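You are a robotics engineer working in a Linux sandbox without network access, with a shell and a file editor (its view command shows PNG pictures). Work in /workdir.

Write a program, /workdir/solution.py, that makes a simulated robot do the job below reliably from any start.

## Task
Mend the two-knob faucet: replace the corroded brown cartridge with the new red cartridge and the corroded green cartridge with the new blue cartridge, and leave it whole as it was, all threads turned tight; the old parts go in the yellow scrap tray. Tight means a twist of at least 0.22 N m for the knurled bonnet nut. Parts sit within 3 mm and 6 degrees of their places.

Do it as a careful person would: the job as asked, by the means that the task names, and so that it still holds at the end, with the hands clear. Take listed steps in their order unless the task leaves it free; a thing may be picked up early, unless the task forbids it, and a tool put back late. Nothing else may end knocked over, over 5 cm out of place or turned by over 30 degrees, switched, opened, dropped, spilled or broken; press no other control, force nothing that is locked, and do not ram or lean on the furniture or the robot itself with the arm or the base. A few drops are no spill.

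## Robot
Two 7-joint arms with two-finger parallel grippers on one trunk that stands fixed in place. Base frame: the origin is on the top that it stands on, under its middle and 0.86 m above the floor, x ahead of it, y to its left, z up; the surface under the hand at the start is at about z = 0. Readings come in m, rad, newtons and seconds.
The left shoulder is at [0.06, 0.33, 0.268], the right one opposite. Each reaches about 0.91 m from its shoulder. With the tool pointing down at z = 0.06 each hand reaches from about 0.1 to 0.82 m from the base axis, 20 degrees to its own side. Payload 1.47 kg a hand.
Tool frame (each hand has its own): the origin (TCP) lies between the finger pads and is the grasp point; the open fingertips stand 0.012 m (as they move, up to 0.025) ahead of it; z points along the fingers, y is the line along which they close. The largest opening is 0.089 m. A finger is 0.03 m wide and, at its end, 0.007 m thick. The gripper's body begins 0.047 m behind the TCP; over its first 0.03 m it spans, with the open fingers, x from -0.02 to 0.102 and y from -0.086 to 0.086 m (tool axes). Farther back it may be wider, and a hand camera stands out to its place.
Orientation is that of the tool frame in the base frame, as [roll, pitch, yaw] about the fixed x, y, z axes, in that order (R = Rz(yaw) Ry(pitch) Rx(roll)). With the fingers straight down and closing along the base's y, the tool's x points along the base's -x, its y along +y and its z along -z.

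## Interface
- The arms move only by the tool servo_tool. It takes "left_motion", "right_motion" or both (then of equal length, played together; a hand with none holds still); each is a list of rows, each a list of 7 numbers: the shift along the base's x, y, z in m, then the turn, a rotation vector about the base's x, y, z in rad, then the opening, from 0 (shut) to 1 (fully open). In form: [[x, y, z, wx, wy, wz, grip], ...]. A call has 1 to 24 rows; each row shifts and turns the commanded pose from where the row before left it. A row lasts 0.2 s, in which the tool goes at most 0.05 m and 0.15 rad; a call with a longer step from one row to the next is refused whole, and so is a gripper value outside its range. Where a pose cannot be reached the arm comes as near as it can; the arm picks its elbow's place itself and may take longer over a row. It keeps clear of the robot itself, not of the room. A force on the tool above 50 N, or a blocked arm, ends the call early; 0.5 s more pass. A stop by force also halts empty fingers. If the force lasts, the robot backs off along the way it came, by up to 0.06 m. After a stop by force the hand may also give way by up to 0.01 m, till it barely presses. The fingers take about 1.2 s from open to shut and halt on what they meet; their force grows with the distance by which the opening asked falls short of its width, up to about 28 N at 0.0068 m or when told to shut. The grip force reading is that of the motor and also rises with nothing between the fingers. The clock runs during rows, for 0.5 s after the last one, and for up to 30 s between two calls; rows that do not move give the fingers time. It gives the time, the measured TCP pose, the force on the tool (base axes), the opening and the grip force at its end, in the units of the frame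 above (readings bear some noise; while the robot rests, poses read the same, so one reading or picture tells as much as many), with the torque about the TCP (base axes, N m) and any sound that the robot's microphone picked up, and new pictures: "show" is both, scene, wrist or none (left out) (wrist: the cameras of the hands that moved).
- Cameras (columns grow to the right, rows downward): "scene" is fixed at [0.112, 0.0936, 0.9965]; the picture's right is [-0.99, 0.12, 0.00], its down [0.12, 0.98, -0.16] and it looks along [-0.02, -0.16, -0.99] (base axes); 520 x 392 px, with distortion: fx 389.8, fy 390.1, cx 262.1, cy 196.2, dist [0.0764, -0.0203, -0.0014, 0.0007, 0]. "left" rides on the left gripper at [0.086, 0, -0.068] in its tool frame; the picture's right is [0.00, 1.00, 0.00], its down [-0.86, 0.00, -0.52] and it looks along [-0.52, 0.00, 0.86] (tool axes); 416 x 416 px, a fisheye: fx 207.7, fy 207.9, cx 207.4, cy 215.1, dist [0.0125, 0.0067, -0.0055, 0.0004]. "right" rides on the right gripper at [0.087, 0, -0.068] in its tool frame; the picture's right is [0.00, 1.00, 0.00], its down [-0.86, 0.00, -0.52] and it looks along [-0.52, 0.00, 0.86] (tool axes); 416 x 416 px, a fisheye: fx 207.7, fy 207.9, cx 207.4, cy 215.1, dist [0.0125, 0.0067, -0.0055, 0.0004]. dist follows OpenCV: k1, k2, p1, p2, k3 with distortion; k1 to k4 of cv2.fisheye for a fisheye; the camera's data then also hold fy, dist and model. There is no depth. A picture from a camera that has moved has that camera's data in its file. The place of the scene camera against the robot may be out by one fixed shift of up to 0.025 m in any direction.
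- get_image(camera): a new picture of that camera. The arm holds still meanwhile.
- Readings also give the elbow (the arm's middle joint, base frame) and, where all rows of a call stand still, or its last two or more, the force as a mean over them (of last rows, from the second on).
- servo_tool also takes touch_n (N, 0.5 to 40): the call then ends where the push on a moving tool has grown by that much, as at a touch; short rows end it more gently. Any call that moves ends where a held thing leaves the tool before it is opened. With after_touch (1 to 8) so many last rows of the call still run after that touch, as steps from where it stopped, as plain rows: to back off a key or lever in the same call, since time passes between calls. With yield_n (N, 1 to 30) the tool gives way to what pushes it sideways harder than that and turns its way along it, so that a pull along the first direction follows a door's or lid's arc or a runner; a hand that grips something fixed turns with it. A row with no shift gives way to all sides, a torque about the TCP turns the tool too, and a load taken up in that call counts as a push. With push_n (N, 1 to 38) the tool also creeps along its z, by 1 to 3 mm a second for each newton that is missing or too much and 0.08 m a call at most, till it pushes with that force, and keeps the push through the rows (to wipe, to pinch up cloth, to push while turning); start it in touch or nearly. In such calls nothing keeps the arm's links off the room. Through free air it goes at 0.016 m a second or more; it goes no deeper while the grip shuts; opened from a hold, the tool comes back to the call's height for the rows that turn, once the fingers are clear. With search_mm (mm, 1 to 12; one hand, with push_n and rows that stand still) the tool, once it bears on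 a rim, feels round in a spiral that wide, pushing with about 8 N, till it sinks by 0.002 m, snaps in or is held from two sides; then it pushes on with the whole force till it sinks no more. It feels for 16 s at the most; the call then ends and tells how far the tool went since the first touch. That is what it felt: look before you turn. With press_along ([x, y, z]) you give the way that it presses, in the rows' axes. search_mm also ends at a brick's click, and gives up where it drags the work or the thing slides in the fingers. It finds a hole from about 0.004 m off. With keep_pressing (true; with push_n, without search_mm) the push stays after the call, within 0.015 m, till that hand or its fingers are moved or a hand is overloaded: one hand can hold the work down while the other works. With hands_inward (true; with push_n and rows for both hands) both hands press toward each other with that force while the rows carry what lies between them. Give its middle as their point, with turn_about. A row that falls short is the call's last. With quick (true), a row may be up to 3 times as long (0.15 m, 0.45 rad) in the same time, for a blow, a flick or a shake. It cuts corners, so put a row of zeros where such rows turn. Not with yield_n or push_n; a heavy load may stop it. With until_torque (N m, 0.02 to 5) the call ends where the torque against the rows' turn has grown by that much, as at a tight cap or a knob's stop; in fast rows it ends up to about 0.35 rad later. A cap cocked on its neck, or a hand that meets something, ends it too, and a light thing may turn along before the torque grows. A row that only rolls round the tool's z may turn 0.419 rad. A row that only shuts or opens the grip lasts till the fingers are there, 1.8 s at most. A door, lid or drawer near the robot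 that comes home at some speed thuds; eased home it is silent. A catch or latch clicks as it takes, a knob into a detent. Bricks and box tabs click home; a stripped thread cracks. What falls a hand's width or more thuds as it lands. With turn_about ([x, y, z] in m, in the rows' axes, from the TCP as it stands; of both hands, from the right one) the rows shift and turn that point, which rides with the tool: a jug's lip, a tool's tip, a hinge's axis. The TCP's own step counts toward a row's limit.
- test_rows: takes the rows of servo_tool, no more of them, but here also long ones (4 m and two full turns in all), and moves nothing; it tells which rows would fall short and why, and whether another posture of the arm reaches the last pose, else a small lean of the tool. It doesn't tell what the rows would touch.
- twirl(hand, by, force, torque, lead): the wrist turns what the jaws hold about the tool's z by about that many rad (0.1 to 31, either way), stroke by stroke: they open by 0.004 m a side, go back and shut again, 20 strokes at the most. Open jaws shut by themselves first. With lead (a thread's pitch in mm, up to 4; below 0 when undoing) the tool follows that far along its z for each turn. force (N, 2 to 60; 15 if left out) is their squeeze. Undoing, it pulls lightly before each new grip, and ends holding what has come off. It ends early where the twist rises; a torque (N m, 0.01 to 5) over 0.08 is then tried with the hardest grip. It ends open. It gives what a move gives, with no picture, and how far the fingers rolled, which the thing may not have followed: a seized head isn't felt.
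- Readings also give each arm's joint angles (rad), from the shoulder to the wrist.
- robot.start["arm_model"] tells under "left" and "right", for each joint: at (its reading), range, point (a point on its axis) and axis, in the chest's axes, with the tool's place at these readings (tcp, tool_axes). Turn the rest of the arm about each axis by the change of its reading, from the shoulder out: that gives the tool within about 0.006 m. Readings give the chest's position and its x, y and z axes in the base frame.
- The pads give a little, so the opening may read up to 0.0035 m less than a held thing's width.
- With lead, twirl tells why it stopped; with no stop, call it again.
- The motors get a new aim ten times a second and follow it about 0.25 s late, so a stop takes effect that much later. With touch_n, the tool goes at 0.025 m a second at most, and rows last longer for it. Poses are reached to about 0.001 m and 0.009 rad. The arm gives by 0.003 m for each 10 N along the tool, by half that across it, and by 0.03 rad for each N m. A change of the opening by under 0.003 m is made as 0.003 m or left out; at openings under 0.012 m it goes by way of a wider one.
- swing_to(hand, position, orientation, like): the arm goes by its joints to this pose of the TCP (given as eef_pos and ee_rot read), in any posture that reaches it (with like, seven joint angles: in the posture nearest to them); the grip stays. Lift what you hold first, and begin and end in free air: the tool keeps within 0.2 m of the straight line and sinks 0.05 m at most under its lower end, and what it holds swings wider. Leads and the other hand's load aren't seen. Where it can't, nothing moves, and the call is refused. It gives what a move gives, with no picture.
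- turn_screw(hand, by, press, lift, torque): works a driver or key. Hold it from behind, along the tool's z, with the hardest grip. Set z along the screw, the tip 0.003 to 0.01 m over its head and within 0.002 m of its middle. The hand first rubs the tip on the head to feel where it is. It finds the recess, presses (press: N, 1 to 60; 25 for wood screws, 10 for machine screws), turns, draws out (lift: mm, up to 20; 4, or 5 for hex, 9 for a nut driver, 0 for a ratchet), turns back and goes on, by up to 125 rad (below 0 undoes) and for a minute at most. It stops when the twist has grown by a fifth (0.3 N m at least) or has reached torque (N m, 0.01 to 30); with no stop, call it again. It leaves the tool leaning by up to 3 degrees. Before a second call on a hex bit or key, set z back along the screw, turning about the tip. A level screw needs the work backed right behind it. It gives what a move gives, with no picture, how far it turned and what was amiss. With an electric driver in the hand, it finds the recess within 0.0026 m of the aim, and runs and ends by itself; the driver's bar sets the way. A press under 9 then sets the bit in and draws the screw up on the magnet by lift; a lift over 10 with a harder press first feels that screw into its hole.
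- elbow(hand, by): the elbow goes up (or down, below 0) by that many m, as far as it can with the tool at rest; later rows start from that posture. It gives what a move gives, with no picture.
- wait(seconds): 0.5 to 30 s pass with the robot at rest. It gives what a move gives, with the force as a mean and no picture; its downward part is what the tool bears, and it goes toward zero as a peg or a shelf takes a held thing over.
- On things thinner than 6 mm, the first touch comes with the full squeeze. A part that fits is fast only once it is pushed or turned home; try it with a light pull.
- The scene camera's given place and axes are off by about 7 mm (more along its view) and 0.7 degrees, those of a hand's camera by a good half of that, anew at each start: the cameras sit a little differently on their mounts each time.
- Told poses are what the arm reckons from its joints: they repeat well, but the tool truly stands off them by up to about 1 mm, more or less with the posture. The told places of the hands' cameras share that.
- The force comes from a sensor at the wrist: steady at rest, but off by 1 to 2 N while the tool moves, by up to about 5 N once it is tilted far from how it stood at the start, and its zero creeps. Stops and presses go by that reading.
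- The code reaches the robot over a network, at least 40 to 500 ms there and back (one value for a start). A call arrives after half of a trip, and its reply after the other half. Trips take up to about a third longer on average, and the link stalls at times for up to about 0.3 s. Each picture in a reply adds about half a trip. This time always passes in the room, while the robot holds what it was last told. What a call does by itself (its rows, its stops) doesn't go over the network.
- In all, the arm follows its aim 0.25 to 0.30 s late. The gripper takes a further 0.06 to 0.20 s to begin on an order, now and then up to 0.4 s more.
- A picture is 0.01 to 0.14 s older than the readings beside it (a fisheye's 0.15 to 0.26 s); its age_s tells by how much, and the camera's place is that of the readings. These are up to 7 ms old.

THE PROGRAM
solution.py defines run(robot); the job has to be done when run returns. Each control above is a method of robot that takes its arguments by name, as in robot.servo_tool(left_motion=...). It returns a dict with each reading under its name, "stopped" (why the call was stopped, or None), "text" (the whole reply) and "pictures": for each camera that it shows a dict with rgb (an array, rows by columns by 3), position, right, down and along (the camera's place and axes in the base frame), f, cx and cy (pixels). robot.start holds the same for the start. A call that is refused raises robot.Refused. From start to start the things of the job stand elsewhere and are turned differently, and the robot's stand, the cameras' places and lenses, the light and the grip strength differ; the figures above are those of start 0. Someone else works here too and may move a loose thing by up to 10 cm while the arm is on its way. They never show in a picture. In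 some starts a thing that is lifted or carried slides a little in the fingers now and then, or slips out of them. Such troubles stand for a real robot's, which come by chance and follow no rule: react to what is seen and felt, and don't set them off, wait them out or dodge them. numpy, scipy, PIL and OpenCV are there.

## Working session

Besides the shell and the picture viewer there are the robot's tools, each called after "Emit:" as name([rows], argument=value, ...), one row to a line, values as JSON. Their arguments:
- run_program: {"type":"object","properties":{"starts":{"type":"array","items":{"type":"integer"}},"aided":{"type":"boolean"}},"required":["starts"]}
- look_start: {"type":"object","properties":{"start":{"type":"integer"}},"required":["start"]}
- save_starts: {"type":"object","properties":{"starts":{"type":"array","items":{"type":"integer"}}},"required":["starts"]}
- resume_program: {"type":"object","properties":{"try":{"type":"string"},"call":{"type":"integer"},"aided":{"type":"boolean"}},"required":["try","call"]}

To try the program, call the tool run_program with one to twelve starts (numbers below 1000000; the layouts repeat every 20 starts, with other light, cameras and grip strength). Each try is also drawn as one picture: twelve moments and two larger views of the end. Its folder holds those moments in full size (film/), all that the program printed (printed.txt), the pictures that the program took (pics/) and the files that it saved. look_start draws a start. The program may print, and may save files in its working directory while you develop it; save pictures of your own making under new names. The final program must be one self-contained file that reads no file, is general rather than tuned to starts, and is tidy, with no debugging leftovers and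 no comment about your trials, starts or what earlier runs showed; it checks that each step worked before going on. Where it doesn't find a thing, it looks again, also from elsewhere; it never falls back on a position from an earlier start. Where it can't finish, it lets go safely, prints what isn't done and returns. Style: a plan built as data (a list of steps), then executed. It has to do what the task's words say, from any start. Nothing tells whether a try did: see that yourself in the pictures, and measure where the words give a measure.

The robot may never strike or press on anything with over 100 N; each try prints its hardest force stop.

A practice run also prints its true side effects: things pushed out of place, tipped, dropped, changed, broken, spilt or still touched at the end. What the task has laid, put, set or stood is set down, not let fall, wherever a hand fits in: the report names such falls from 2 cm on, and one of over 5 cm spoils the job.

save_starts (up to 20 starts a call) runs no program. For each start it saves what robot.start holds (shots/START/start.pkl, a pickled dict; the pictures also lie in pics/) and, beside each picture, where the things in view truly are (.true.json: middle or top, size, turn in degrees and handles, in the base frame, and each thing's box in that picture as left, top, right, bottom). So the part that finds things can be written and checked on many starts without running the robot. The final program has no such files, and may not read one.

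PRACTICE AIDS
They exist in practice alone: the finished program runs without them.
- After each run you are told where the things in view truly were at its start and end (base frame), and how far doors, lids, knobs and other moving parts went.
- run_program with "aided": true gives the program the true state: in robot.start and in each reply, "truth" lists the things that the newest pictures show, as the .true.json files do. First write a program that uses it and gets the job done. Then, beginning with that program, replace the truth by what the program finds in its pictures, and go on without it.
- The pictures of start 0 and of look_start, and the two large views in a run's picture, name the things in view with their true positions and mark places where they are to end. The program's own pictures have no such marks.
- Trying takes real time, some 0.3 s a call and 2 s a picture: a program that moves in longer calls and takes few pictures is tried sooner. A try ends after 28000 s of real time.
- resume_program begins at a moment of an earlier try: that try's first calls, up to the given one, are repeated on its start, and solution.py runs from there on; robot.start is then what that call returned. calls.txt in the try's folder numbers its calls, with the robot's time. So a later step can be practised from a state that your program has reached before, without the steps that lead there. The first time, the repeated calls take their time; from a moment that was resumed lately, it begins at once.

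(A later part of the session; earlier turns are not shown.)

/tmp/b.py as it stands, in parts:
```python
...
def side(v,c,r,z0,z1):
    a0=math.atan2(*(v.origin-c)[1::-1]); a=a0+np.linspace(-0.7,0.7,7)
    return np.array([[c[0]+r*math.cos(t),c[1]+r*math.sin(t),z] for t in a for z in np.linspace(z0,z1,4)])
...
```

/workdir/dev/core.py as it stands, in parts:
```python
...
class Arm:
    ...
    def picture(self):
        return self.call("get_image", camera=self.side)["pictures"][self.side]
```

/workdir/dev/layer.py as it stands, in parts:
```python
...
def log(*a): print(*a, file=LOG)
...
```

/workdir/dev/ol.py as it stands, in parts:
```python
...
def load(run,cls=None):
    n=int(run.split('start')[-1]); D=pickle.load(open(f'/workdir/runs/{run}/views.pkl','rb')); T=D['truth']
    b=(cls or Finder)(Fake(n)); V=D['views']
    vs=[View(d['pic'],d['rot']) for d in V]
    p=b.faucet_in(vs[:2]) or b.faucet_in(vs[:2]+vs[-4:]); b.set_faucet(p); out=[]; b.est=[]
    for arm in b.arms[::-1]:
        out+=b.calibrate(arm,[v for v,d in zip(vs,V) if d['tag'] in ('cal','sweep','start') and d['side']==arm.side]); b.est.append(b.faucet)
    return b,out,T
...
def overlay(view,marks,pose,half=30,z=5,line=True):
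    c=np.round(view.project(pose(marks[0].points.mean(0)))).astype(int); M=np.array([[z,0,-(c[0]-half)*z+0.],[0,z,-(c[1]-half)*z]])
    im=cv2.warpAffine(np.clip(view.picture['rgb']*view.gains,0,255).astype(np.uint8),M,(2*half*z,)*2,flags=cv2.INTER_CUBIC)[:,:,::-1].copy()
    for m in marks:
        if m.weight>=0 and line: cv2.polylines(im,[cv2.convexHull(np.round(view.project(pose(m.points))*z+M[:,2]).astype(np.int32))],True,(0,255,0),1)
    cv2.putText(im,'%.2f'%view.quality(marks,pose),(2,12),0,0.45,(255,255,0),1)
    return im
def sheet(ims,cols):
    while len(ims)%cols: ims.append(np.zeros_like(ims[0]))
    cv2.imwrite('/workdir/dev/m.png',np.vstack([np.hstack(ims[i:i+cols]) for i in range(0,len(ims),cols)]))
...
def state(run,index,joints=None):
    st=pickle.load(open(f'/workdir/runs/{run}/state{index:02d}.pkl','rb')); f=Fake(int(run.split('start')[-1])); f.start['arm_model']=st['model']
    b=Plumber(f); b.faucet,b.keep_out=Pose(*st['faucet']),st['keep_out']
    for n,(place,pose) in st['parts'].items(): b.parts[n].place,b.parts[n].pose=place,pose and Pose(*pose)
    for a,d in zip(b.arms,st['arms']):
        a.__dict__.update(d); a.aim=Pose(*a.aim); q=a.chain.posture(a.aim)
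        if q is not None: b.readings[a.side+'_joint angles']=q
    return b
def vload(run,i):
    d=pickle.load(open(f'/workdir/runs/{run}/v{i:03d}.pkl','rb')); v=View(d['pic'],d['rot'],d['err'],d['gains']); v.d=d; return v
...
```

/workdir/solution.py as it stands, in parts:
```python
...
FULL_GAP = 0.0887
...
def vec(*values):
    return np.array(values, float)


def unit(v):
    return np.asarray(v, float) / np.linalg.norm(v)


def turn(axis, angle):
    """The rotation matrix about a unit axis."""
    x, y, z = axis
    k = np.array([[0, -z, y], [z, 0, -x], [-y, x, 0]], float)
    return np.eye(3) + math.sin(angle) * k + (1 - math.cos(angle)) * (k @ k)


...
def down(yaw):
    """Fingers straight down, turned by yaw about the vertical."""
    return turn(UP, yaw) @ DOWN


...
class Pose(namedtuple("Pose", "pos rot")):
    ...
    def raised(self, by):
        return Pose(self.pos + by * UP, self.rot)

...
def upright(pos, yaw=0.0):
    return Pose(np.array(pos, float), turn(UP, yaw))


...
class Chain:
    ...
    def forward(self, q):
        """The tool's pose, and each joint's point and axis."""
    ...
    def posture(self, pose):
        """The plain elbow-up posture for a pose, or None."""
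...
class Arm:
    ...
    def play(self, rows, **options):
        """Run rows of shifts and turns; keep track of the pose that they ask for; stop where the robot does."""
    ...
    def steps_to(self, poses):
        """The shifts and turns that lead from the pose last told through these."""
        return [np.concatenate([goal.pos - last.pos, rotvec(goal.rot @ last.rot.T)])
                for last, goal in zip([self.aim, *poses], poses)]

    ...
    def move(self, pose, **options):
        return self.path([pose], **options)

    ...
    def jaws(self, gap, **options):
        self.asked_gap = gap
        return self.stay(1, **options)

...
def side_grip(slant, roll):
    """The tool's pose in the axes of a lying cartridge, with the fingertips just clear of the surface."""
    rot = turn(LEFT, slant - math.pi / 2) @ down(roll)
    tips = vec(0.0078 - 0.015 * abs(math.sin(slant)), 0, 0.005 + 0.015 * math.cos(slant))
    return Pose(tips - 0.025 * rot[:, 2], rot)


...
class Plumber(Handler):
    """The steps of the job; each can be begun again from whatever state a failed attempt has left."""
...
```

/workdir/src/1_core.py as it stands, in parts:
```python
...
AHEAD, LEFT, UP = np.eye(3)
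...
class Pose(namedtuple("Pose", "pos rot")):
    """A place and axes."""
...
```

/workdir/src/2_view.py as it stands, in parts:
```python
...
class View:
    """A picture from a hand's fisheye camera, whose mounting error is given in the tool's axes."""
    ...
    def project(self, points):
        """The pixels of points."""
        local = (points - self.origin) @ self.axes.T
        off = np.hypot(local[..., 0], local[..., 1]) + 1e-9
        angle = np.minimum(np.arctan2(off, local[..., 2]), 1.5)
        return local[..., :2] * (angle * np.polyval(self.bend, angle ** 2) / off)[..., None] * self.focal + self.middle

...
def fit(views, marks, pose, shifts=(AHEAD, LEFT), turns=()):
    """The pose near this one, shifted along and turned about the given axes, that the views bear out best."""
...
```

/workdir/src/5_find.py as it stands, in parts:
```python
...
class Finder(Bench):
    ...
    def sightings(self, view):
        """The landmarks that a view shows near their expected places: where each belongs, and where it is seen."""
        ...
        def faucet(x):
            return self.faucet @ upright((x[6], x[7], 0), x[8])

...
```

```bash
cd /workdir && sed -n "/===== ('stand_up/,\$p" runs/019_start0/log.txt | cut -c1-260 | head -40; echo; sed -n "/===== ('take_off/,\$p" runs/019_start14/log.txt | cut -c1-260 | head -40
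```

```text
===== ('stand_up', 'red cartridge') calls 153 t 213.7 real 18:44:29
> stand_up red cartridge cpu10
  > park red cartridge cpu10
  > pick red cartridge cpu10
     #154 r t216 elbow 1 {'hand': 'right', 'by': 0.1860172939883214} [ 0.1927 -0.1442  0.1716] j7 2.36 F [0.1, -0.2, 0.3] Tz 0.0 g 0.0887  
     #156 r t222  24  [ 0.3264 -0.4299  0.2995] j7 -0.89 F [0.3, -0.2, 0.2] Tz 0.01 g 0.0887  ["right joints allow a turn about the tool's z of: [6.283, -2.618]"]
     #157 r t223  2  [ 0.332  -0.4416  0.3008] j7 -1.04 F [0.2, -0.2, 0.2] Tz 0.0 g 0.0887  ["right joints allow a turn about the tool's z of: [6.283, -2.443]"]
     #158 r t226 elbow 1 {'hand': 'right', 'by': 0.2021496171260561} [ 0.332  -0.442   0.3013] j7 -1.96 F [0.5, -0.4, 0.3] Tz 0.0 g 0.0887  
       test: right hand would fall short: row 7, 8, 9 (row 7: the arm would meet the robot's body; short by 0.054 m and 0.227 rad; no clear posture reaches the last pose from here)
       test: right hand would fall short: row 10, 11 (row 10: the arm would meet the robot's body; short by 0.021 m and 0.0 rad; no clear posture reaches the last pose from here)
     TROUBLE no hand finds a way there
   TROUBLE no hand finds a way there
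> back_off  cpu11
   #161 r t228  1  [ 0.3319 -0.4421  0.3013] j7 -1.95 F [0.5, -0.1, 0.3] Tz 0.0 g 0.0887  ["right joints allow a turn about the tool's z of: [6.283, -2.443]"]
   #162 l t229  1  [0.331  0.4382 0.3022] j7 -1.81 F [-0.7, -0.1, -0.2] Tz -0.01 g 0.0887  ["left joints allow a turn about the tool's z of: [2.443, -4.887]"]
> stand_up red cartridge cpu11
  > park red cartridge cpu11
  > pick red cartridge cpu11
     #164 r t230  3  [ 0.3319 -0.4421  0.3013] j7 -1.95 F [0.4, -0.2, 0.3] Tz -0.01 g 0.0887  ["right joints allow a turn about the tool's z of: [6.283, -2.443]"]
     #166 l t233  3  [0.331  0.4382 0.3021] j7 -1.81 F [-0.5, -0.2, -0.1] Tz -0.01 g 0.0377  ["left joints allow a turn about the tool's z of: [2.443, -4.887]"]
       test: right hand would fall short: row 7, 8, 9 (row 7: the arm would meet the robot's body; short by 0.054 m and 0.227 rad; no clear posture reaches the last pose from here)
       test: right hand would fall short: row 10, 11 (row 10: the arm would meet the robot's body; short by 0.021 m and 0.0 rad; no clear posture reaches the last pose from here)
     TROUBLE no hand finds a way there
   TROUBLE no hand finds a way there
> back_off  cpu12
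   #169 r t235  1  [ 0.332  -0.442   0.3013] j7 -1.95 F [0.3, -0.1, 0.3] Tz 0.0 g 0.0887  ["right joints allow a turn about the tool's z of: [6.283, -2.443]"]
   #170 l t236  1  [0.331  0.4382 0.3021] j7 -1.81 F [-0.6, -0.3, -0.2] Tz -0.01 g 0.0496  ["left joints allow a turn about the tool's z of: [2.443, -4.887]"]
> stand_up red cartridge cpu12
  > park red cartridge cpu12
  > pick red cartridge cpu12
     #172 r t238  3  [ 0.332  -0.442   0.3013] j7 -1.95 F [0.4, -0.2, 0.2] Tz -0.01 g 0.0887  ["right joints allow a turn about the tool's z of: [6.283, -2.443]"]
     #174 l t240  3  [0.331  0.4382 0.3021] j7 -1.81 F [-0.6, -0.2, -0.2] Tz -0.01 g 0.0377  ["left joints allow a turn about the tool's z of: [2.443, -4.887]"]
       test: right hand would fall short: row 7, 8, 9 (row 7: the arm would meet the robot's body; short by 0.054 m and 0.227 rad; no clear posture reaches the last pose from here)
       test: right hand would fall short: row 10, 11 (row 10: the arm would meet the robot's body; short by 0.021 m and 0.0 rad; no clear posture reaches the last pose from here)
     TROUBLE no hand finds a way there
   TROUBLE no hand finds a way there
> back_off  cpu13
   #177 r t242  1  [ 0.332  -0.442   0.3013] j7 -1.95 F [0.3, -0.3, 0.3] Tz 0.0 g 0.0887  ["right joints allow a turn about the tool's z of: [6.283, -2.443]"]
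   #178 l t243  1  [0.3309 0.4382 0.302 ] j7 -1.82 F [-0.6, -0.1, -0.5] Tz -0.01 g 0.0496  ["left joints allow a turn about the tool's z of: [2.443, -4.887]"]
> stand_up red cartridge cpu13

===== ('take_off', 'blue knob') calls 148 t 187.8 real 18:44:07
> take_off blue knob cpu11
  > sight_faucet  cpu11
     #150 r t194  24  [ 0.2963 -0.0395  0.1849] j7 -0.82 F [0.0, 0.3, -0.2] Tz -0.01 g 0.0889  ["right joints allow a turn about the tool's z of: [4.538, -2.269]"]
     #151 r t197  12  [0.305  0.0271 0.1914] j7 -2.19 F [-0.4, 0.3, 0.1] Tz 0.0 g 0.0889  ["right joints allow a turn about the tool's z of: [5.236, -0.873]"]
     view 33 
     #155 r t200  5  [ 0.3056 -0.0935  0.1912] j7 -2.41 F [-0.4, 0.4, 0.2] Tz -0.01 g 0.0889  ["right joints allow a turn about the tool's z of: [6.283, -0.698]"]
     view 34 
  < sight_faucet [ 0.2855 -0.0311  0.    ] yaw -0.002 ERR [ 0.5 -1.1] tyaw -90.0
  > hold_board left cpu11
     #159 r t205  12  [ 0.3296 -0.4429  0.302 ] j7 -1.94 F [-0.5, 0.3, 0.3] Tz 0.01 g 0.0889  ["right joints allow a turn about the tool's z of: [6.283, -2.443]"]
     #160 l t207 elbow 1 {'hand': 'left', 'by': 0.13654502270943003} [0.3311 0.4434 0.3023] j7 -1.84 F [0.2, 0.0, 0.4] Tz 0.0 g 0.0889  
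     TROUBLE no hand finds a way to hold the faucet down
   TROUBLE no hand finds a way to hold the faucet down
> back_off  cpu11
   #161 r t208  1  [ 0.3296 -0.4426  0.3019] j7 -1.94 F [-0.1, 0.4, 0.2] Tz 0.0 g 0.0889  ["right joints allow a turn about the tool's z of: [6.283, -2.443]"]
   #162 l t208  1  [0.331  0.4435 0.3025] j7 -1.84 F [0.1, 0.2, 0.3] Tz 0.0 g 0.0889  ["left joints allow a turn about the tool's z of: [2.443, -4.887]"]
> take_off blue knob cpu11
  > sight_faucet  cpu11
     #164 r t210  3  [ 0.3296 -0.4425  0.3019] j7 -1.94 F [-0.1, 0.3, 0.1] Tz 0.0 g 0.0889  ["right joints allow a turn about the tool's z of: [6.283, -2.443]"]
     #166 l t211  3  [0.331  0.4435 0.3025] j7 -1.84 F [0.1, 0.2, 0.3] Tz 0.0 g 0.0889  ["left joints allow a turn about the tool's z of: [2.443, -4.887]"]
     #168 r t215  14  [0.3055 0.0273 0.1911] j7 -2.20 F [-0.9, -0.1, 0.1] Tz -0.01 g 0.0889  ["right joints allow a turn about the tool's z of: [5.236, -0.873]"]
     view 35 
     #172 r t218  5  [ 0.3054 -0.0936  0.1912] j7 -2.43 F [-0.6, 0.2, 0.5] Tz -0.01 g 0.0889  ["right joints allow a turn about the tool's z of: [6.283, -0.698]"]
     view 36 
  < sight_faucet [ 0.2856 -0.0312  0.    ] yaw -0.004 ERR [ 0.6 -1.2] tyaw -90.0
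  > hold_board left cpu11
     #176 r t222  12  [ 0.3297 -0.4425  0.3014] j7 -1.96 F [-0.2, 0.1, 0.4] Tz -0.01 g 0.0889  ["right joints allow a turn about the tool's z of: [6.283, -2.443]"]
     TROUBLE no hand finds a way to hold the faucet down
   TROUBLE no hand finds a way to hold the faucet down
> back_off  cpu11
   #177 r t224  1  [ 0.3299 -0.4422  0.3014] j7 -1.96 F [-0.4, -0.2, 0.7] Tz 0.0 g 0.0889  ["right joints allow a turn about the tool's z of: [6.283, -2.443]"]
   #178 l t224  1  [0.3309 0.4437 0.3024] j7 -1.84 F [0.3, 0.2, 0.3] Tz 0.0 g 0.0889  ["left joints allow a turn about the tool's z of: [2.443, -4.887]"]
> take_off blue knob cpu11
  > sight_faucet  cpu11
     #180 r t226  3  [ 0.3299 -0.4422  0.3014] j7 -1.96 F [-0.4, 0.0, 0.4] Tz -0.01 g 0.0889  ["right joints allow a turn about the tool's z of: [6.283, -2.443]"]
     #182 l t227  3  [0.3309 0.4437 0.3024] j7 -1.84 F [0.3, 0.1, 0.2] Tz 0.0 g 0.0889  ["left joints allow a turn about the tool's z of: [2.443, -4.887]"]
     #184 r t231  14  [0.3065 0.0276 0.1905] j7 -2.20 F [-0.5, -0.1, 0.3] Tz -0.01 g 0.0889  ["right joints allow a turn about the tool's z of: [5.236, -0.873]"]
     view 37 
     #188 r t234  5  [ 0.3055 -0.0931  0.1908] j7 -2.44 F [-0.8, -0.1, 0.4] Tz -0.01 g 0.0889  ["right joints allow a turn about the tool's z of: [6.283, -0.698]"]
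```

```bash
cd /workdir && sed -i 's/"stops so"/"stops so"/; s/'"'"'stops so'"'"'))\]/'"'"'stops so'"'"', '"'"'left joints'"'"', '"'"'right joints'"'"'))]/' dev/layer.py && grep -n "stops so" dev/layer.py; sed -n "/===== ('stand_up/,\$p" runs/019_start7/log.txt | sed -e 's/\["[a-z]* joints allow[^"]*"\]//' | cut -c1-200 | head -130
```

```text
35:                extra = [x for x in reply['text'].split('\n') if not x.startswith(('left_', 'right_', 'chest', 'time', 'stopped', 'taken', 'stops so', 'left joints', 'right joints'))]
===== ('stand_up', 'red cartridge') calls 145 t 197.1 real 18:44:19
> stand_up red cartridge cpu9
  > park red cartridge cpu9
  > pick red cartridge cpu9
     #147 r t204  24  [ 0.3331 -0.4297  0.2988] j7 -1.12 F [-0.3, 0.1, -0.1] Tz -0.01 g 0.0888  
     #148 r t205  2  [ 0.3317 -0.4401  0.3   ] j7 -1.26 F [-0.3, 0.1, 0.2] Tz 0.0 g 0.0888  
     #150 l t211  22  [ 0.1136 -0.0777  0.0758] j7 -1.93 F [0.4, -0.4, 0.1] Tz 0.0 g 0.0384  
    > confirm left red cartridge cpu9
       view 32 
    < confirm (True, 'q 0.84', '[ 0.105 -0.076  0.01 ] tilt 90 ERR [ 4.8 -0.4  0.3] ttilt 90 tyaw 86.0')
    > lower_around left red cartridge  cpu9
       #153 l t213  1  [ 0.1184 -0.0787  0.0757] j7 -1.94 F [0.4, -0.3, 0.0] Tz 0.0 g 0.0384  
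       #154 l t214  1  [ 0.1179 -0.0777  0.0746] j7 -1.94 F [0.3, -0.4, -0.1] Tz 0.01 g 0.0384  
       #155 l t215  1  [ 0.1189 -0.0773  0.0747] j7 -1.94 F [0.4, -0.3, 0.1] Tz 0.02 g 0.0384  
       #156 l t218  1 {'touch_n': 5} [ 0.1188 -0.0776  0.0296] j7 -1.87 F [0.3, -0.3, -0.1] Tz 0.01 g 0.0384  
     #157 l t219  1  [ 0.1188 -0.0776  0.0296] j7 -1.87 F [0.4, -0.6, -0.2] Tz 0.01 g 0.0196  
     #158 l t220  3  [ 0.1184 -0.0769  0.0497] j7 -1.90 F [0.4, -0.2, -0.2] Tz 0.0 g 0.0196  
  > park red cartridge cpu9
     #160 l t226  24  [ 0.2604 -0.0256  0.1834] j7 -0.13 F [0.0, -0.4, -0.2] Tz 0.02 g 0.0196  
     #161 l t232  24  [0.2597 0.0507 0.0783] j7 2.75 F [0.4, -0.1, -0.5] Tz 0.01 g 0.0196  
     #162 l t233  3  [0.1892 0.0509 0.0667] j7 2.84 F [0.3, -0.4, -0.3] Tz 0.0 g 0.0196  
    > set_down left  bench cpu9
       #163 l t234  1  [0.1895 0.0506 0.0616] j7 2.83 F [0.2, -0.5, -0.2] Tz 0.01 g 0.0196  
       #164 l t236  1 {'touch_n': 2.5} [0.1897 0.0509 0.0415] j7 2.82 F [-0.4, 0.2, 1.1] Tz 0.0 g 0.0196 stopped in row 1 (left hand): TOUCH 
       #165 l t237  1  [0.1899 0.0507 0.0415] j7 2.82 F [0.2, -0.3, -0.2] Tz 0.01 g 0.0375  
       #166 l t239  3  [0.1895 0.0507 0.0869] j7 2.85 F [0.2, -0.3, -0.3] Tz 0.0 g 0.0375  
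    > confirm left red cartridge cpu9
       view 33 
    < confirm (True, 'q 0.83', '[0.18  0.061 0.022] tilt 90 ERR [ 3.3 -2.5  0.3] ttilt 90 tyaw 44.0')
  > pick red cartridge cpu9
     #170 l t246  24  [0.2972 0.3498 0.2542] j7 -0.53 F [0.0, -0.5, -0.2] Tz 0.02 g 0.0375  
     #171 l t248  8  [0.3306 0.4408 0.2989] j7 -1.48 F [0.3, -0.4, -0.1] Tz 0.01 g 0.0375  
     #172 r t250 elbow 1 {'hand': 'right', 'by': 0.1304465186903201} [ 0.3318 -0.4397  0.3003] j7 -1.96 F [0.0, -0.3, 0.3] Tz -0.01 g 0.0888  
     #174 r t255  17  [0.182  0.06   0.0888] j7 -0.99 F [0.0, 0.1, -0.1] Tz -0.01 g 0.0375  
    > confirm right red cartridge cpu9
       view 34 
    < confirm (True, 'q 0.77', '[0.177 0.063 0.022] tilt 90 ERR [-0.   0.2  0.3] ttilt 90 tyaw 44.0')
    > lower_around right red cartridge  cpu9
       #177 r t258  1  [0.1787 0.0628 0.0882] j7 -0.98 F [-0.3, 0.3, -0.2] Tz -0.01 g 0.0375  
       #178 r t258  1  [0.1776 0.0624 0.0891] j7 -0.98 F [0.0, 0.1, -0.4] Tz -0.01 g 0.0375  
       #179 r t259  1  [0.1777 0.0622 0.088 ] j7 -0.98 F [-0.2, -0.1, 0.1] Tz 0.01 g 0.0375  
       #180 r t262  1 {'touch_n': 5} [0.1777 0.0621 0.0428] j7 -1.02 F [-0.1, 0.4, 0.2] Tz -0.02 g 0.0375  
       #181 r t263  1  [0.1774 0.0632 0.0442] j7 -1.02 F [-0.4, 0.4, 0.2] Tz -0.01 g 0.0375  
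       #182 r t264  1  [0.1773 0.0633 0.0442] j7 -1.01 F [-0.2, 0.1, -0.1] Tz -0.01 g 0.0375  
     #183 r t266  1  [0.1773 0.0632 0.044 ] j7 -1.01 F [-0.2, 0.2, -0.1] Tz 0.0 g 0.0196  
     #184 r t267  3  [0.1773 0.063  0.0633] j7 -1.00 F [-0.4, 0.0, -0.1] Tz 0.0 g 0.0196  
  > park red cartridge cpu9
     #186 r t273  23  [0.1797 0.0709 0.0666] j7 0.57 F [0.3, 0.7, 0.3] Tz -0.04 g 0.0196  
    > set_down right  bench cpu10
       #187 r t274  1  [0.1797 0.0709 0.0618] j7 0.56 F [0.2, 0.6, 0.5] Tz -0.05 g 0.0196  
       #188 r t276  1 {'touch_n': 2.5} [0.1801 0.0713 0.0416] j7 0.49 F [0.0, 0.8, 1.5] Tz -0.05 g 0.0196 stopped in row 1 (right hand): TOUCH 
       #189 r t277  1  [0.1801 0.0713 0.0416] j7 0.49 F [0.3, 0.6, 0.8] Tz -0.04 g 0.0375  
       #190 r t279  3  [0.1795 0.0715 0.0863] j7 0.53 F [0.0, 0.6, 0.7] Tz -0.07 g 0.0375  
    > confirm right red cartridge cpu10
       view 35 
    < confirm (True, 'q 0.50', '[0.189 0.088 0.042] tilt 0 ERR [-1.7 -1.8  0. ] ttilt 0 tyaw -21.0')
===== ('stand_up', 'blue cartridge') calls 192 t 279.9 real 18:46:13
> stand_up blue cartridge cpu10
  > park blue cartridge cpu10
  > pick blue cartridge cpu10
     #194 r t286  23  [ 0.3602 -0.1924  0.088 ] j7 0.00 F [-0.2, -0.1, 0.6] Tz 0.0 g 0.0375  
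    > confirm right blue cartridge cpu10
       view 36 
    < confirm (True, 'q 0.79', '[ 0.372 -0.192  0.025] tilt 57 ERR [ 0.2  0.6 -1. ] ttilt 51 tyaw 107.0')
    > lower_around right blue cartridge  cpu10
       #197 r t288  1  [ 0.3615 -0.1926  0.0881] j7 -0.06 F [-0.2, -0.1, 0.3] Tz 0.01 g 0.0375  
       #198 r t291  1 {'touch_n': 5} [ 0.3614 -0.1933  0.0434] j7 -0.18 F [-0.4, 0.0, 0.8] Tz 0.0 g 0.0375  
       #199 r t292  1  [ 0.3615 -0.1919  0.0437] j7 -0.18 F [-0.2, 0.3, 0.4] Tz -0.01 g 0.0375  
       #200 r t293  1  [ 0.3618 -0.1928  0.0435] j7 -0.18 F [-0.3, 0.2, 0.2] Tz -0.01 g 0.0375  
     #201 r t294  1  [ 0.3618 -0.1928  0.0435] j7 -0.18 F [0.4, 0.1, 0.1] Tz -0.01 g 0.0196  
     #202 r t296  3  [ 0.3607 -0.1927  0.0629] j7 -0.13 F [-0.4, 0.2, 0.0] Tz -0.02 g 0.0196  
  > park blue cartridge cpu10
     #204 r t300  14  [ 0.3153 -0.3377  0.0681] j7 0.00 F [-0.2, 0.0, 0.6] Tz -0.03 g 0.0196  
    > set_down right  bench cpu11
       #205 r t300  1  [ 0.3162 -0.3375  0.0633] j7 -0.00 F [-0.2, 0.3, 0.4] Tz -0.03 g 0.0196  
       #206 r t302  1 {'touch_n': 2.5} [ 0.3151 -0.3381  0.045 ] j7 -0.06 F [-0.1, 0.0, 0.5] Tz -0.02 g 0.0196 stopped in row 1 (right hand): TOUCH 
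       #207 r t304  1  [ 0.316  -0.3377  0.045 ] j7 -0.06 F [0.0, 0.3, 0.6] Tz -0.01 g 0.0375  
       #208 r t305  3  [ 0.3157 -0.338   0.0907] j7 0.09 F [-0.3, 0.1, 1.0] Tz -0.04 g 0.0375  
    > confirm right blue cartridge cpu11
       view 37 
    < confirm (True, 'q 0.80', '[ 0.316 -0.337  0.022] tilt 90 ERR [-0.4 -0.3  0.3] ttilt 90 tyaw 0.0')
  > pick blue cartridge cpu11
     #212 r t308  3  [ 0.3162 -0.3394  0.0885] j7 -0.01 F [0.1, -0.1, 0.1] Tz -0.01 g 0.0375  
    > confirm right blue cartridge cpu11
       view 38 
    < confirm (True, 'q 0.80', '[ 0.315 -0.337  0.022] tilt 90 ERR [-0.6 -0.4  0.3] ttilt 90 tyaw 0.0')
    > lower_around right blue cartridge  cpu11
       #215 r t310  1  [ 0.3163 -0.3394  0.0884] j7 -0.01 F [0.1, -0.2, 0.5] Tz -0.01 g 0.0375  
       #216 r t312  1  [ 0.3153 -0.3392  0.0889] j7 -0.00 F [0.2, 0.0, 0.6] Tz -0.01 g 0.0375  
       #217 r t312  1  [ 0.3153 -0.3394  0.0887] j7 -0.01 F [-0.2, 0.2, 0.9] Tz -0.04 g 0.0375  
       #218 r t315  2 {'touch_n': 5} [ 0.3154 -0.3392  0.0439] j7 -0.14 F [-0.3, 0.0, 0.6] Tz -0.04 g 0.0375  
       #219 r t316  1  [ 0.3156 -0.3401  0.0438] j7 -0.14 F [-0.3, -0.2, 0.7] Tz -0.03 g 0.0375  
       #220 r t317  1  [ 0.3151 -0.339   0.0427] j7 -0.15 F [-0.1, -0.2, 0.8] Tz -0.02 g 0.0375  
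     #221 r t318  1  [ 0.315  -0.3391  0.0428] j7 -0.15 F [-0.2, 0.0, 0.9] Tz -0.02 g 0.0196  
     #222 r t320  3  [ 0.3151 -0.3393  0.0631] j7 -0.09 F [-0.1, 0.1, 0.2] Tz -0.03 g 0.0196  
  > park blue cartridge cpu11
     #223 r t321 elbow 1 {'hand': 'right', 'by': 0.08728452520656937} [ 0.3153 -0.3393  0.0631] j7 -0.03 F [-0.1, 0.1, 0.4] Tz -0.02 g 0.0196  ['right hand out of reach, approached as far as the arm c
     #224 r t322 elbow 1 {'hand': 'right', 'by': 0.07328456149538232} [ 0.3154 -0.3393  0.063 ] j7 -0.03 F [-0.1, 0.1, 0.3] Tz -0.02 g 0.0196  ['right hand out of reach, approached as far as the arm c
     #226 r t324  4  [ 0.3056 -0.287   0.0675] j7 -0.01 F [-0.2, -0.4, 0.4] Tz -0.03 g 0.0196  
    > set_down right  bench cpu11
       #227 r t325  1  [ 0.3055 -0.2877  0.0625] j7 -0.03 F [-0.1, 0.0, 0.8] Tz -0.02 g 0.0196  
       #228 r t327  1 {'touch_n': 2.5} [ 0.3064 -0.2875  0.0426] j7 -0.12 F [0.1, -0.4, 1.5] Tz 0.01 g 0.0196 stopped in row 1 (right hand): TOUCH 
       #229 r t328  1  [ 0.3063 -0.2875  0.0426] j7 -0.12 F [0.2, 0.1, 1.1] Tz 0.01 g 0.0375  
       #230 r t329  3  [ 0.3061 -0.2876  0.0879] j7 0.06 F [0.1, 0.3, 1.0] Tz -0.01 g 0.0375  
    > confirm right blue cartridge cpu11
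       view 39 
    < confirm (True, 'q 0.82', '[ 0.306 -0.286  0.022] tilt 90 ERR [-0.8  0.1  0.3] ttilt 90 tyaw -1.0')
  > pick blue cartridge cpu12
     #234 r t337  24  [ 0.3061 -0.2847  0.0876] j7 -2.62 F [0.1, 0.1, 0.7] Tz 0.0 g 0.0375  
     #235 r t338  1  [ 0.3062 -0.2847  0.0876] j7 -2.62 F [0.0, 0.0, 0.8] Tz -0.01 g 0.0375  
    > confirm right blue cartridge cpu12
       view 40 
    < confirm (True, 'q 0.66', '[ 0.306 -0.281  0.022] tilt 90 ERR [-0.9  4.9  0.3] ttilt 90 tyaw -1.0')
    > lower_around right blue cartridge  cpu12
       #238 r t340  1  [ 0.3058 -0.2805  0.0875] j7 -2.64 F [0.2, -0.1, 1.0] Tz 0.01 g 0.0375  
       #239 r t341  1  [ 0.306  -0.2803  0.0886] j7 -2.60 F [0.2, 0.2, 0.6] Tz 0.0 g 0.0375  
       #240 r t343  1 {'touch_n': 5} [ 0.3058 -0.2805  0.0438] j7 -2.90 F [-0.2, -0.1, 0.7] Tz -0.02 g 0.0375  
     #241 r t345  1  [ 0.3057 -0.2805  0.0437] j7 -2.91 F [-0.2, 0.0, 0.7] Tz 0.0 g 0.0199  
     #242 r t346  3  [ 0.3063 -0.2808  0.0638] j7 -2.78 F [-0.3, -0.3, 0.0] Tz -0.03 g 0.0199  
  > park blue cartridge cpu12
     #244 r t348  3  [ 0.3067 -0.2852  0.069 ] j7 -2.75 F [-0.2, 0.0, 0.6] Tz -0.03 g 0.0199  
    > set_down right  bench cpu12
       #245 r t349  1  [ 0.3069 -0.2851  0.0636] j7 -2.79 F [0.1, 0.1, 0.6] Tz 0.0 g 0.0199  
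       #246 r t351  1 {'touch_n': 2.5} [ 0.3067 -0.2853  0.0436] j7 -2.91 F [-0.2, -0.7, 1.9] Tz -0.01 g 0.0199 stopped in row 1 (right hand): TOUCH 
       #247 r t352  1  [ 0.3067 -0.2852  0.0436] j7 -2.91 F [-0.2, 0.0, 1.0] Tz -0.01 g 0.0375  
       #248 r t354  3  [ 0.3066 -0.2854  0.0887] j7 -2.64 F [-0.1, -0.2, 0.5] Tz -0.02 g 0.0375  
    > confirm right blue cartridge cpu13
       view 41 
    < confirm (True, 'q 0.67', '[ 0.308 -0.286  0.022] tilt 90 ERR [-1.2  4.2  0.3] ttilt 90 tyaw 0.0')
  > pick blue cartridge cpu13
```

```bash
cd /workdir && cat > /tmp/a.py <<'E'
exec(open('/workdir/dev/ol.py').read())
run='019_start7'
b=state(run,2)
ims=[]
for i,name in ((32,'red cartridge'),(33,'red cartridge'),(34,'red cartridge'),(38,'blue cartridge'),(40,'blue cartridge'),(41,'blue cartridge')):
    v=vload(run,i); p=b.parts[name]; pose=Pose(*v.d['parts'][name][1])
    f=fit([v],p.kind.marks,pose,turns=[UP])
    t=[t for t in v.d['truth'] if t['name']=='new '+name][0]
    print(i,v.d['side'],'prior',pose((0,0,0.03)),'fit',f((0,0,0.03)),'true',t['centre'],'tool z',v.tool[:,2],'cam',v.origin, 'age',v.picture.get('age_s'))
    ims+= [overlay(v,p.kind.marks,pose,half=60,z=2),overlay(v,p.kind.marks,f,half=60,z=2)]
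sheet(ims,4)
E
python3 /tmp/a.py
```

```text
32 left prior [ 0.1008 -0.076   0.0103] fit [ 0.1048 -0.0764  0.0103] true [0.1, -0.076, 0.01] tool z [-0.1482  0.0081 -0.9889] cam [ 0.0453 -0.0742  0.1485] age 0.224
33 left prior [0.1798 0.0608 0.0223] fit [0.1803 0.0605 0.0223] true [0.177, 0.063, 0.022] tool z [-0.1053  0.106  -0.9888] cam [0.1414 0.0992 0.1592] age 0.234
34 right prior [0.1803 0.0605 0.0223] fit [0.177  0.0632 0.0223] true [0.177, 0.063, 0.022] tool z [ 0.3027 -0.3124 -0.9004] cam [0.1075 0.1341 0.1169] age 0.221
38 right prior [ 0.3156 -0.3373  0.0223] fit [ 0.3154 -0.3374  0.0223] true [0.316, -0.337, 0.022] tool z [ 0.0099  0.6043 -0.7967] cam [ 0.3139 -0.3173  0.1946] age 0.249
40 right prior [ 0.3062 -0.2859  0.0223] fit [ 0.3061 -0.2811  0.0223] true [0.307, -0.286, 0.022] tool z [ 0.0142  0.4384 -0.8987] cam [ 0.3029 -0.389   0.1158] age 0.247
41 right prior [ 0.3066 -0.2859  0.0223] fit [ 0.3078 -0.2858  0.0223] true [0.309, -0.29, 0.022] tool z [-0.0084  0.4287 -0.9034] cam [ 0.3078 -0.3892  0.1178] age 0.242
```

View /workdir/dev/m.png

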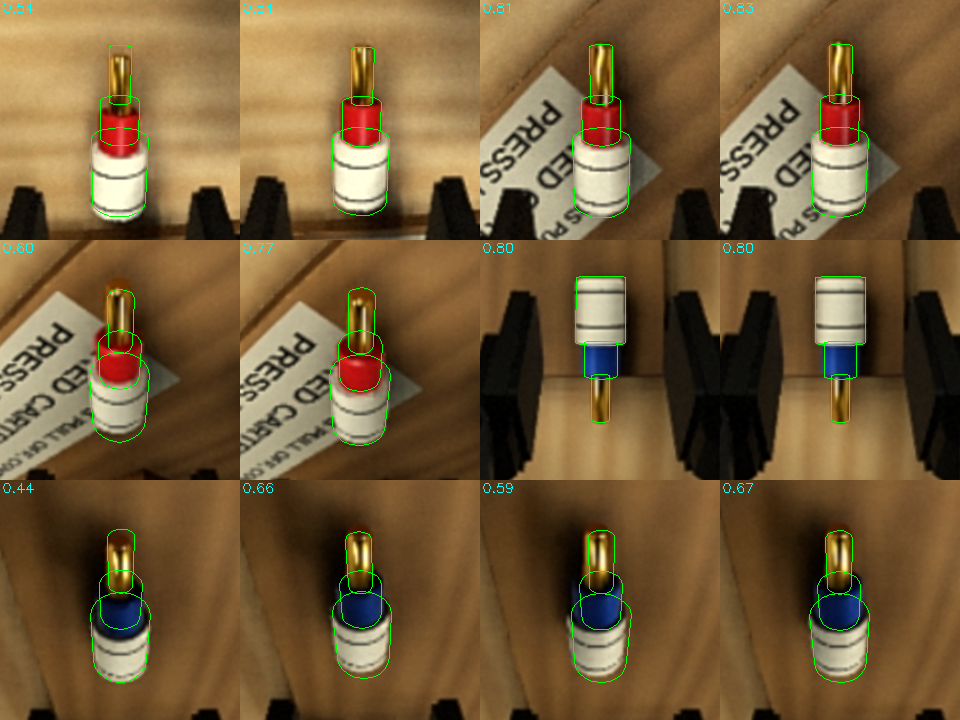

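```bash
cd /workdir && grep -n "< calibrate\|< locate" runs/019_start*/log.txt | cut -c1-250; cat > /tmp/a.py <<'E'
exec(open('/workdir/dev/ol.py').read())
run='019_start7'
b=state(run,2)
for i in range(1,44):
    v=vload(run,i); a=b.arms[v.d['side']=='left']; v=View(v.picture,v.tool,a.camera_error,a.camera_gains)
    out=[]
    for bel,pt in b.sightings(v):
        px=v.project(b.faucet(bel)); out.append((np.round(px).astype(int),np.round(v.project(pt)-px,1)))
    print(i,v.d['side'],'tilt %.2f'%math.acos(-v.tool[2,2]),out)
E
python3 /tmp/a.py
```

```text
runs/019_start0/log.txt:33:  < calibrate [0.2847 0.0183 0.    ] yaw -0.001 ERR [-0.3 -1.7] tyaw -90.0 cam [ 0.6 -0.8 -3.8 -2.5  0.8  1.7] gains [1.03 1.   0.9 ]
runs/019_start0/log.txt:60:  < calibrate [0.2853 0.0205 0.    ] yaw 0.003 ERR [0.3 0.5] tyaw -90.0 cam [-4.7  3.3 -0.5  1.8  6.9 -3. ] gains [1.01 1.   0.89]
runs/019_start0/log.txt:74:  < locate [0.295 0.228 0.023] tilt 0 ERR [-0.5 -0.1  0. ] ttilt 0 tyaw -90.0
runs/019_start0/log.txt:91:  < locate [ 0.098 -0.238  0.01 ] tilt 90 ERR [ 2.1 -0.4  0.3] ttilt 90 tyaw -89.0
runs/019_start0/log.txt:108:  < locate [ 0.134 -0.143  0.03 ] tilt 0 ERR [0.2 0.  0. ] ttilt 0 tyaw 150.0
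runs/019_start14/log.txt:34:  < calibrate [ 0.2834 -0.0302  0.    ] yaw 0.004 ERR [-1.6 -0.2] tyaw -90.0 cam [-3.6  3.5 -3.2 -4.6 -0.  -1.8] gains [1.03 1.   0.93]
runs/019_start14/log.txt:61:  < calibrate [ 0.2854 -0.0309  0.    ] yaw 0.004 ERR [ 0.4 -0.9] tyaw -90.0 cam [-0.2  2.1  2.2  3.9  4.  -2. ] gains [1.07 1.   0.91]
runs/019_start14/log.txt:74:  < locate [ 0.172 -0.019  0.023] tilt 0 ERR [-0.  -0.8  0. ] ttilt 0 tyaw 9.0
runs/019_start14/log.txt:89:  < locate [ 0.34  -0.051  0.042] tilt 0 ERR [-1.4  0.2  0. ] ttilt 0 tyaw 24.0
runs/019_start14/log.txt:103:  < locate [ 0.28  -0.176  0.042] tilt 0 ERR [ 0.5 -0.4 -0. ] ttilt 0 tyaw -36.0
runs/019_start6/log.txt:32:  < calibrate [ 0.336  -0.0311  0.    ] yaw -0.002 ERR [ 1.  -1.1] tyaw -90.0 cam [-0.5  1.  -1.4  0.3 -6.  -3.5] gains [0.96 1.   0.9 ]
runs/019_start6/log.txt:59:  < calibrate [ 0.335  -0.0295  0.    ] yaw -0.003 ERR [0.  0.5] tyaw -90.0 cam [-4.5 -1.9 -0.3  6.4 -0.7  5.5] gains [0.99 1.   0.87]
runs/019_start6/log.txt:72:  < locate [0.345 0.178 0.023] tilt 0 ERR [-0.2 -0.4  0. ] ttilt 0 tyaw -90.0
runs/019_start6/log.txt:86:  < locate [ 0.266 -0.178  0.042] tilt 0 ERR [0.  0.8 0. ] ttilt 0 tyaw 45.0
runs/019_start6/log.txt:101:  < locate [ 0.342 -0.226  0.042] tilt 0 ERR [-0.3  0.6  0. ] ttilt 0 tyaw -171.0
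runs/019_start7/log.txt:32:  < calibrate [ 0.2867 -0.0806  0.    ] yaw 0.000 ERR [ 1.7 -0.6] tyaw -90.0 cam [-7.  -0.6  5.8 -4.5  1.2 -6.9] gains [1.02 1.   0.89]
runs/019_start7/log.txt:61:  < calibrate [ 0.2845 -0.0795  0.    ] yaw -0.001 ERR [-0.5  0.5] tyaw -90.0 cam [-5.5 -1.5 -4.7  0.9  3.  -4. ] gains [1.04 1.   0.89]
runs/019_start7/log.txt:74:  < locate [0.296 0.128 0.023] tilt 0 ERR [ 1.4 -0.1  0. ] ttilt 0 tyaw -90.0
runs/019_start7/log.txt:88:  < locate [ 0.101 -0.076  0.01 ] tilt 90 ERR [0.8 0.  0.3] ttilt 90 tyaw 86.0
runs/019_start7/log.txt:103:  < locate [ 0.37  -0.193  0.025] tilt 57 ERR [-1.6  0.4 -1. ] ttilt 51 tyaw 107.0Traceback (most recent call last):
  File "/tmp/a.py", line 9, in <module>
    print(i,v.d['side'],'tilt %.2f'%math.acos(-v.tool[2,2]),out)
            ^^^
AttributeError: 'View' object has no attribute 'd'
```

```bash
cd /workdir && cat > /tmp/a.py <<'E'
exec(open('/workdir/dev/ol.py').read())
run='019_start7'
b=state(run,2)
for i in range(1,44):
    w=vload(run,i); a=b.arms[w.d['side']=='left']; v=View(w.picture,w.tool,a.camera_error,a.camera_gains)
    out=[]
    for bel,pt in b.sightings(v):
        px=v.project(b.faucet(bel)); out.append('%s %s'%(np.round(px).astype(int),np.round(v.project(pt)-px,1)))
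    print(i,w.d['side'][0],'tilt %.2f'%math.acos(min(1,-v.tool[2,2])),np.round(w.d['pos'],2),out)
E
python3 /tmp/a.py
```

```text
1 l tilt 0.00 [0.37 0.24 0.27] []
2 l tilt 0.00 [0.22 0.24 0.27] ['[ 36 224] [-1.5  1.1]', '[  2 223] [-0.4  1.7]']
3 l tilt 0.00 [0.22 0.03 0.27] ['[160 227] [-1.5  0.8]', '[ 89 225] [-1.2  1.3]']
4 l tilt 0.00 [0.37 0.03 0.27] ['[147  98] [-1.   2.7]', '[ 63 112] [-0.9  2.6]']
5 l tilt 0.00 [ 0.28 -0.08  0.3 ] ['[208 124] [1.4 1.2]', '[208 204] [1.  0.8]']
6 l tilt 0.00 [ 0.28 -0.03  0.19] ['[210 212] [2.9 0.4]', '[209 298] [1.9 0.9]']
7 l tilt 0.00 [ 0.28 -0.08  0.3 ] ['[205 208] [-1.7 -0.1]', '[205 130] [-1.8 -0.8]']
8 l tilt 0.00 [ 0.28 -0.13  0.19] ['[204 301] [-2.2  0.1]', '[204 220] [-2.8 -0.5]']
9 l tilt 0.00 [ 0.28 -0.13  0.19] ['[332 218] [-0.7  1.8]', '[211 218] [-3.2  5.3]']
10 l tilt 0.00 [ 0.28 -0.03  0.19] ['[211 219] [-2.9  5.6]', '[ 88 218] [-0.1  3.2]']
11 l tilt 0.00 [ 0.28 -0.08  0.3 ] ['[250 171] [-0.3  1. ]', '[167 171] [-1.1  1.5]']
12 r tilt 0.00 [ 0.38 -0.4   0.27] []
13 r tilt 0.00 [ 0.23 -0.4   0.27] ['[411 219] [-0.  -0.4]', '[377 220] [ 0.4 -0.4]']
14 r tilt 0.00 [ 0.23 -0.19  0.27] ['[325 220] [ 0.2 -0.5]', '[256 220] [0.7 1.6]']
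15 r tilt 0.00 [ 0.38 -0.19  0.27] ['[349 109] [0.2 0.5]', '[267  94] [-0.7  0.3]']
16 r tilt 0.01 [ 0.29 -0.08  0.3 ] ['[211 205] [-0.3  0.5]', '[212 129] [-0.5 -0.1]']
17 r tilt 0.01 [ 0.29 -0.13  0.19] ['[211 295] [-0.   0.3]', '[214 213] [-0.2 -0.4]']
18 r tilt 0.00 [ 0.29 -0.08  0.3 ] ['[205 128] [-0.2  0.3]', '[205 204] [-0.1 -0.1]']
19 r tilt 0.00 [ 0.29 -0.03  0.19] ['[204 213] [ 0.6 -1. ]', '[205 295] [ 0.2 -0.1]']
20 r tilt 0.00 [ 0.29 -0.03  0.19] ['[210 208] [-2.1  1.8]', '[ 90 208] [ 0.4 -0.3]']
21 r tilt 0.00 [ 0.29 -0.13  0.19] ['[327 210] [-0.  -0.5]', '[209 209] [-2.3  2.1]']
22 r tilt 0.00 [ 0.29 -0.08  0.3 ] ['[250 167] [-0.3 -0.5]', '[169 166] [-1.2  0.3]']
23 r tilt 0.00 [0.3  0.13 0.24] ['[201 291] [-0.2  0. ]', '[204 325] [-0.   0.2]']
24 r tilt 0.00 [0.3  0.13 0.24] ['[ 68 180] [0.2 0.1]', '[ 15 185] [-0.3  0.3]']
25 l tilt 0.00 [0.3  0.13 0.24] ['[228  18] [-3.1 -0.6]']
26 r tilt 0.00 [ 0.19 -0.08  0.17] ['[343 166] [-1.3  0.6]']
27 r tilt 0.00 [ 0.19 -0.07  0.17] ['[255 304] [-1.   1.1]', '[153 303] [-0.5  0.9]']
28 r tilt 0.00 [ 0.19 -0.08  0.17] ['[104 265] [-2.3  0.4]', '[ 73 150] [-2.5  1.4]']
29 r tilt 0.01 [ 0.38 -0.19  0.23] ['[99 29] [ 0.2 -3. ]', '[107 135] [0.6 1.9]']
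30 r tilt 0.00 [ 0.38 -0.19  0.17] ['[416 127] [-1.3  1. ]', '[315  95] [-0.2  2.4]']
31 r tilt 0.00 [ 0.38 -0.19  0.23] ['[267 297] [-0.3  0.5]', '[286 244] [-1.   1.8]']
32 l tilt 0.15 [ 0.11 -0.08  0.08] []
33 l tilt 0.15 [0.19 0.05 0.09] []
34 r tilt 0.45 [0.18 0.06 0.09] []
35 r tilt 1.12 [0.18 0.07 0.09] []
36 r tilt 0.03 [ 0.36 -0.19  0.09] ['[427 164] [-0.4  6.9]']
37 r tilt 0.54 [ 0.32 -0.34  0.09] []
38 r tilt 0.65 [ 0.32 -0.34  0.09] []
39 r tilt 0.65 [ 0.31 -0.29  0.09] ['[172  11] [0.  1.9]']
40 r tilt 0.45 [ 0.31 -0.28  0.09] []
41 r tilt 0.44 [ 0.31 -0.29  0.09] []
42 r tilt 0.45 [ 0.31 -0.29  0.09] []Traceback (most recent call last):
  File "/tmp/a.py", line 5, in <module>
    w=vload(run,i); a=b.arms[w.d['side']=='left']; v=View(w.picture,w.tool,a.camera_error,a.camera_gains)
  File "<string>", line 43, in vload
FileNotFoundError: [Errno 2] No such file or directory: '/workdir/runs/019_start7/v043.pkl'
```

```bash
cd /workdir && cat > dev/exp13.py <<'E'

def run(robot):
    b=Plumber(robot); B[0]=b
    r,l=b.arms
    def show(a,tag): log(tag,np.round(a.joints,2),a.readings[a.side+'_elbow'],'plain',np.round(a.chain.posture(a.pose),2))
    show(r,'start'); log(r.chain.low,r.chain.high)
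    l.move(Pose(vec(0.33,0.44,0.33),down(0)))
    r.move(Pose(vec(0.3,-0.3,0.25),down(0))); show(r,'front')
    r.play([vec(0,0,0,0,0,0.14)]*18); show(r,'slow roll')
    r.play([vec(0,0,0,0,0,-0.14)]*18); show(r,'slow roll back')
    r.roll(2.52); show(r,'fast roll'); r.roll(-2.52); show(r,'back')
    r.move(Pose(vec(0.3,0.1,0.25),down(0))); show(r,'across')
    r.move(Pose(vec(0.3,-0.3,0.25),down(0))); show(r,'back')
    r.move(Pose(vec(0.3,0.1,0.25),down(2.0))); show(r,'across+yaw')
    r.move(Pose(vec(0.3,-0.3,0.25),down(0))); show(r,'back')
    r.move(Pose(vec(0.19,-0.14,0.17),down(0))); show(r,'near')
    r.move(Pose(vec(0.33,-0.44,0.3),down(0))); show(r,'rest')
    for off in (0.005,0.01,0.02,0.05,0.1,0.2):
        try:
            ax=unit(r.aim.rot@vec(off,0,1)); r.play([[0,0,0,*(0.4*ax)],]); r.play([[0,0,0,*(-0.4*ax)]]); log('off',off,'ok')
        except robot.Refused as e: log('off',off,e)
    for off in (0.0005,0.002,0.005,0.02):
        try:
            ax=unit(r.aim.rot@vec(0,0,1)); r.play([[off,0,0,*(0.4*ax)],]); r.play([[-off,0,0,*(-0.4*ax)]]); log('shift',off,'ok')
        except robot.Refused as e: log('shift',off,e)
    part=b.parts['red cartridge']; st=pickle.load(open('/workdir/runs/019_start0/state01.pkl','rb')); part.pose=Pose(*st['parts']['red cartridge'][1]); log(part.pose)
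    for a,o in ((r,l),(l,r)):
        o.move(Pose(vec(0.33,o.sign*0.44,0.33),down(0)))
        a.move(Pose(vec(0.3,-0.24,0.2),down(0))); a.jaws(0.038); show(a,'ready')
        for roll in (0,math.pi):
            for slant in (-0.6,-0.3,0,0.3,0.6,0.9,1.1):
                for bank in (0,0.25,-0.25):
                    p=part.pose@upright((0,0,0),bank)@side_grip(slant,roll)
                    q=a.chain.posture(p)
                    poses=[Pose(vec(0.3,-0.24,0.12),p.rot),p.raised(0.045),p]
                    if q is not None:
                        d=(q[6]-a.joints[6]); s=np.sign(a.chain.forward(a.joints)[2][6]@a.rot[:,2])
                        poses=[Pose(a.aim.pos,a.aim.rot@turn(UP,s*d*k/3)) for k in (1,2,3)]+poses
                    rows=[[*map(float,leg),a.asked_gap/FULL_GAP] for leg in a.steps_to(poses)]
                    t=robot.test_rows(**{a.side+'_motion':rows})['text']
                    log(a.side[0],'%.1f %.1f %.2f'%(roll,slant,bank),np.round(p((0,0,-0.25)),2),None if q is None else np.round(q,1),t[:170].replace('\n',' '))
E
(cat src/[1-7]_*.py dev/layer.py dev/exp13.py) > solution.py
```

```text
(no output)
```

Emit:
run_program(starts=[0])

```text
start 0: the program ran to its end; ended at 75 s after 120 calls; force stops 0; side effects: none; picture: runs/020_start0/film.png
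truly, at the start (base frame, m): new red cartridge middle [0.096, -0.238, 0.01], turned -89.0 degrees; new blue cartridge middle [0.134, -0.143, 0.03], turned 150.0 degrees; chrome spout cover middle [0.251, 0.02, 0.096], turned -90.0 degrees; red faucet knob middle [0.285, 0.071, 0.106], turned -90.0 degrees; blue faucet knob middle [0.285, -0.031, 0.106], turned -90.0 degrees; scrap top [0.295, 0.228, 0.016], turned -90.0 degrees; yellow scrap tray middle [0.295, 0.228, 0.023], turned -90.0 degrees; shaker start key middle [0.41, 0.065, 0.035], slid to -0.0 (shut 0.0, open 0.003); shaker cradle middle [0.455, 0.048, 0.049], turned to -0.0 degrees (shut 0.0, open 8.0); faucet body middle [0.285, 0.02, 0.045], turned -90.0 degrees; brush washer key middle [0.41, -0.12, 0.038], slid to -0.0 (shut 0.0, open 0.003); battery charger middle [0.493, 0.2, 0.024], turned -90.0 degrees; rechargeable battery middle [0.486, 0.004, 0.058], turned 0.0 degrees; brush washer plug middle [0.676, 0.16, 0.192], turned -90.0 degrees; battery charger plug middle [0.676, 0.22, 0.192], turned -90.0 degrees; polish shaker middle [0.448, 0.04, 0.03], turned -90.0 degrees
truly, at the end (base frame, m): new red cartridge middle [0.096, -0.238, 0.01], turned -89.0 degrees; new blue cartridge middle [0.134, -0.143, 0.03], turned 150.0 degrees; chrome spout cover middle [0.251, 0.02, 0.096], turned -90.0 degrees; red faucet knob middle [0.285, 0.071, 0.106], turned -90.0 degrees; blue faucet knob middle [0.285, -0.031, 0.106], turned -90.0 degrees; scrap top [0.295, 0.228, 0.016], turned -90.0 degrees; brush washer key middle [0.41, -0.12, 0.038], slid to -0.0 (shut 0.0, open 0.003); flosser wand middle [0.421, -0.49, 0.126], turned -90.0 degrees; brush washer middle [0.463, -0.14, 0.073], turned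 -90.0 degrees; flosser switch middle [0.442, -0.435, 0.038], turned to -0.0 degrees (shut 0.0, open 50.0); beaker middle [0.21, -0.47, 0.043], turned 0.0 degrees; faucet body middle [0.285, 0.02, 0.045], turned -90.0 degrees; toothbrush dock middle [0.54, -0.3, 0.021], turned -90.0 degrees; faucet repair board middle [0.245, 0.02, 0.02], turned -90.0 degrees; water flosser middle [0.501, -0.46, 0.088], turned -90.0 degrees; rechargeable battery middle [0.486, 0.004, 0.058], turned 0.0 degrees
truly, parts that move: shaker start key slides from 0 (shut) to 3 (open) mm: -0 at the start, -0 to -0 on the way, -0 at the end; shaker cradle turns from 0 (shut) to 8 (open) degrees: -0 at the start, -0 to -0 on the way, -0 at the end; brush washer key slides from 0 (shut) to 3 (open) mm: -0 at the start, -0 to -0 on the way, -0 at the end; nail lamp timer key slides from 0 (shut) to 3 (open) mm: -0 at the start, -0 to -0 on the way, -0 at the end; wax warmer lid turns from 0 (shut) to 105 (open) degrees: -0 at the start, -0 to -0 on the way, -0 at the end; flosser switch turns from 0 (shut) to 50 (open) degrees: -0 at the start, -0 to -0 on the way, -0 at the end
```

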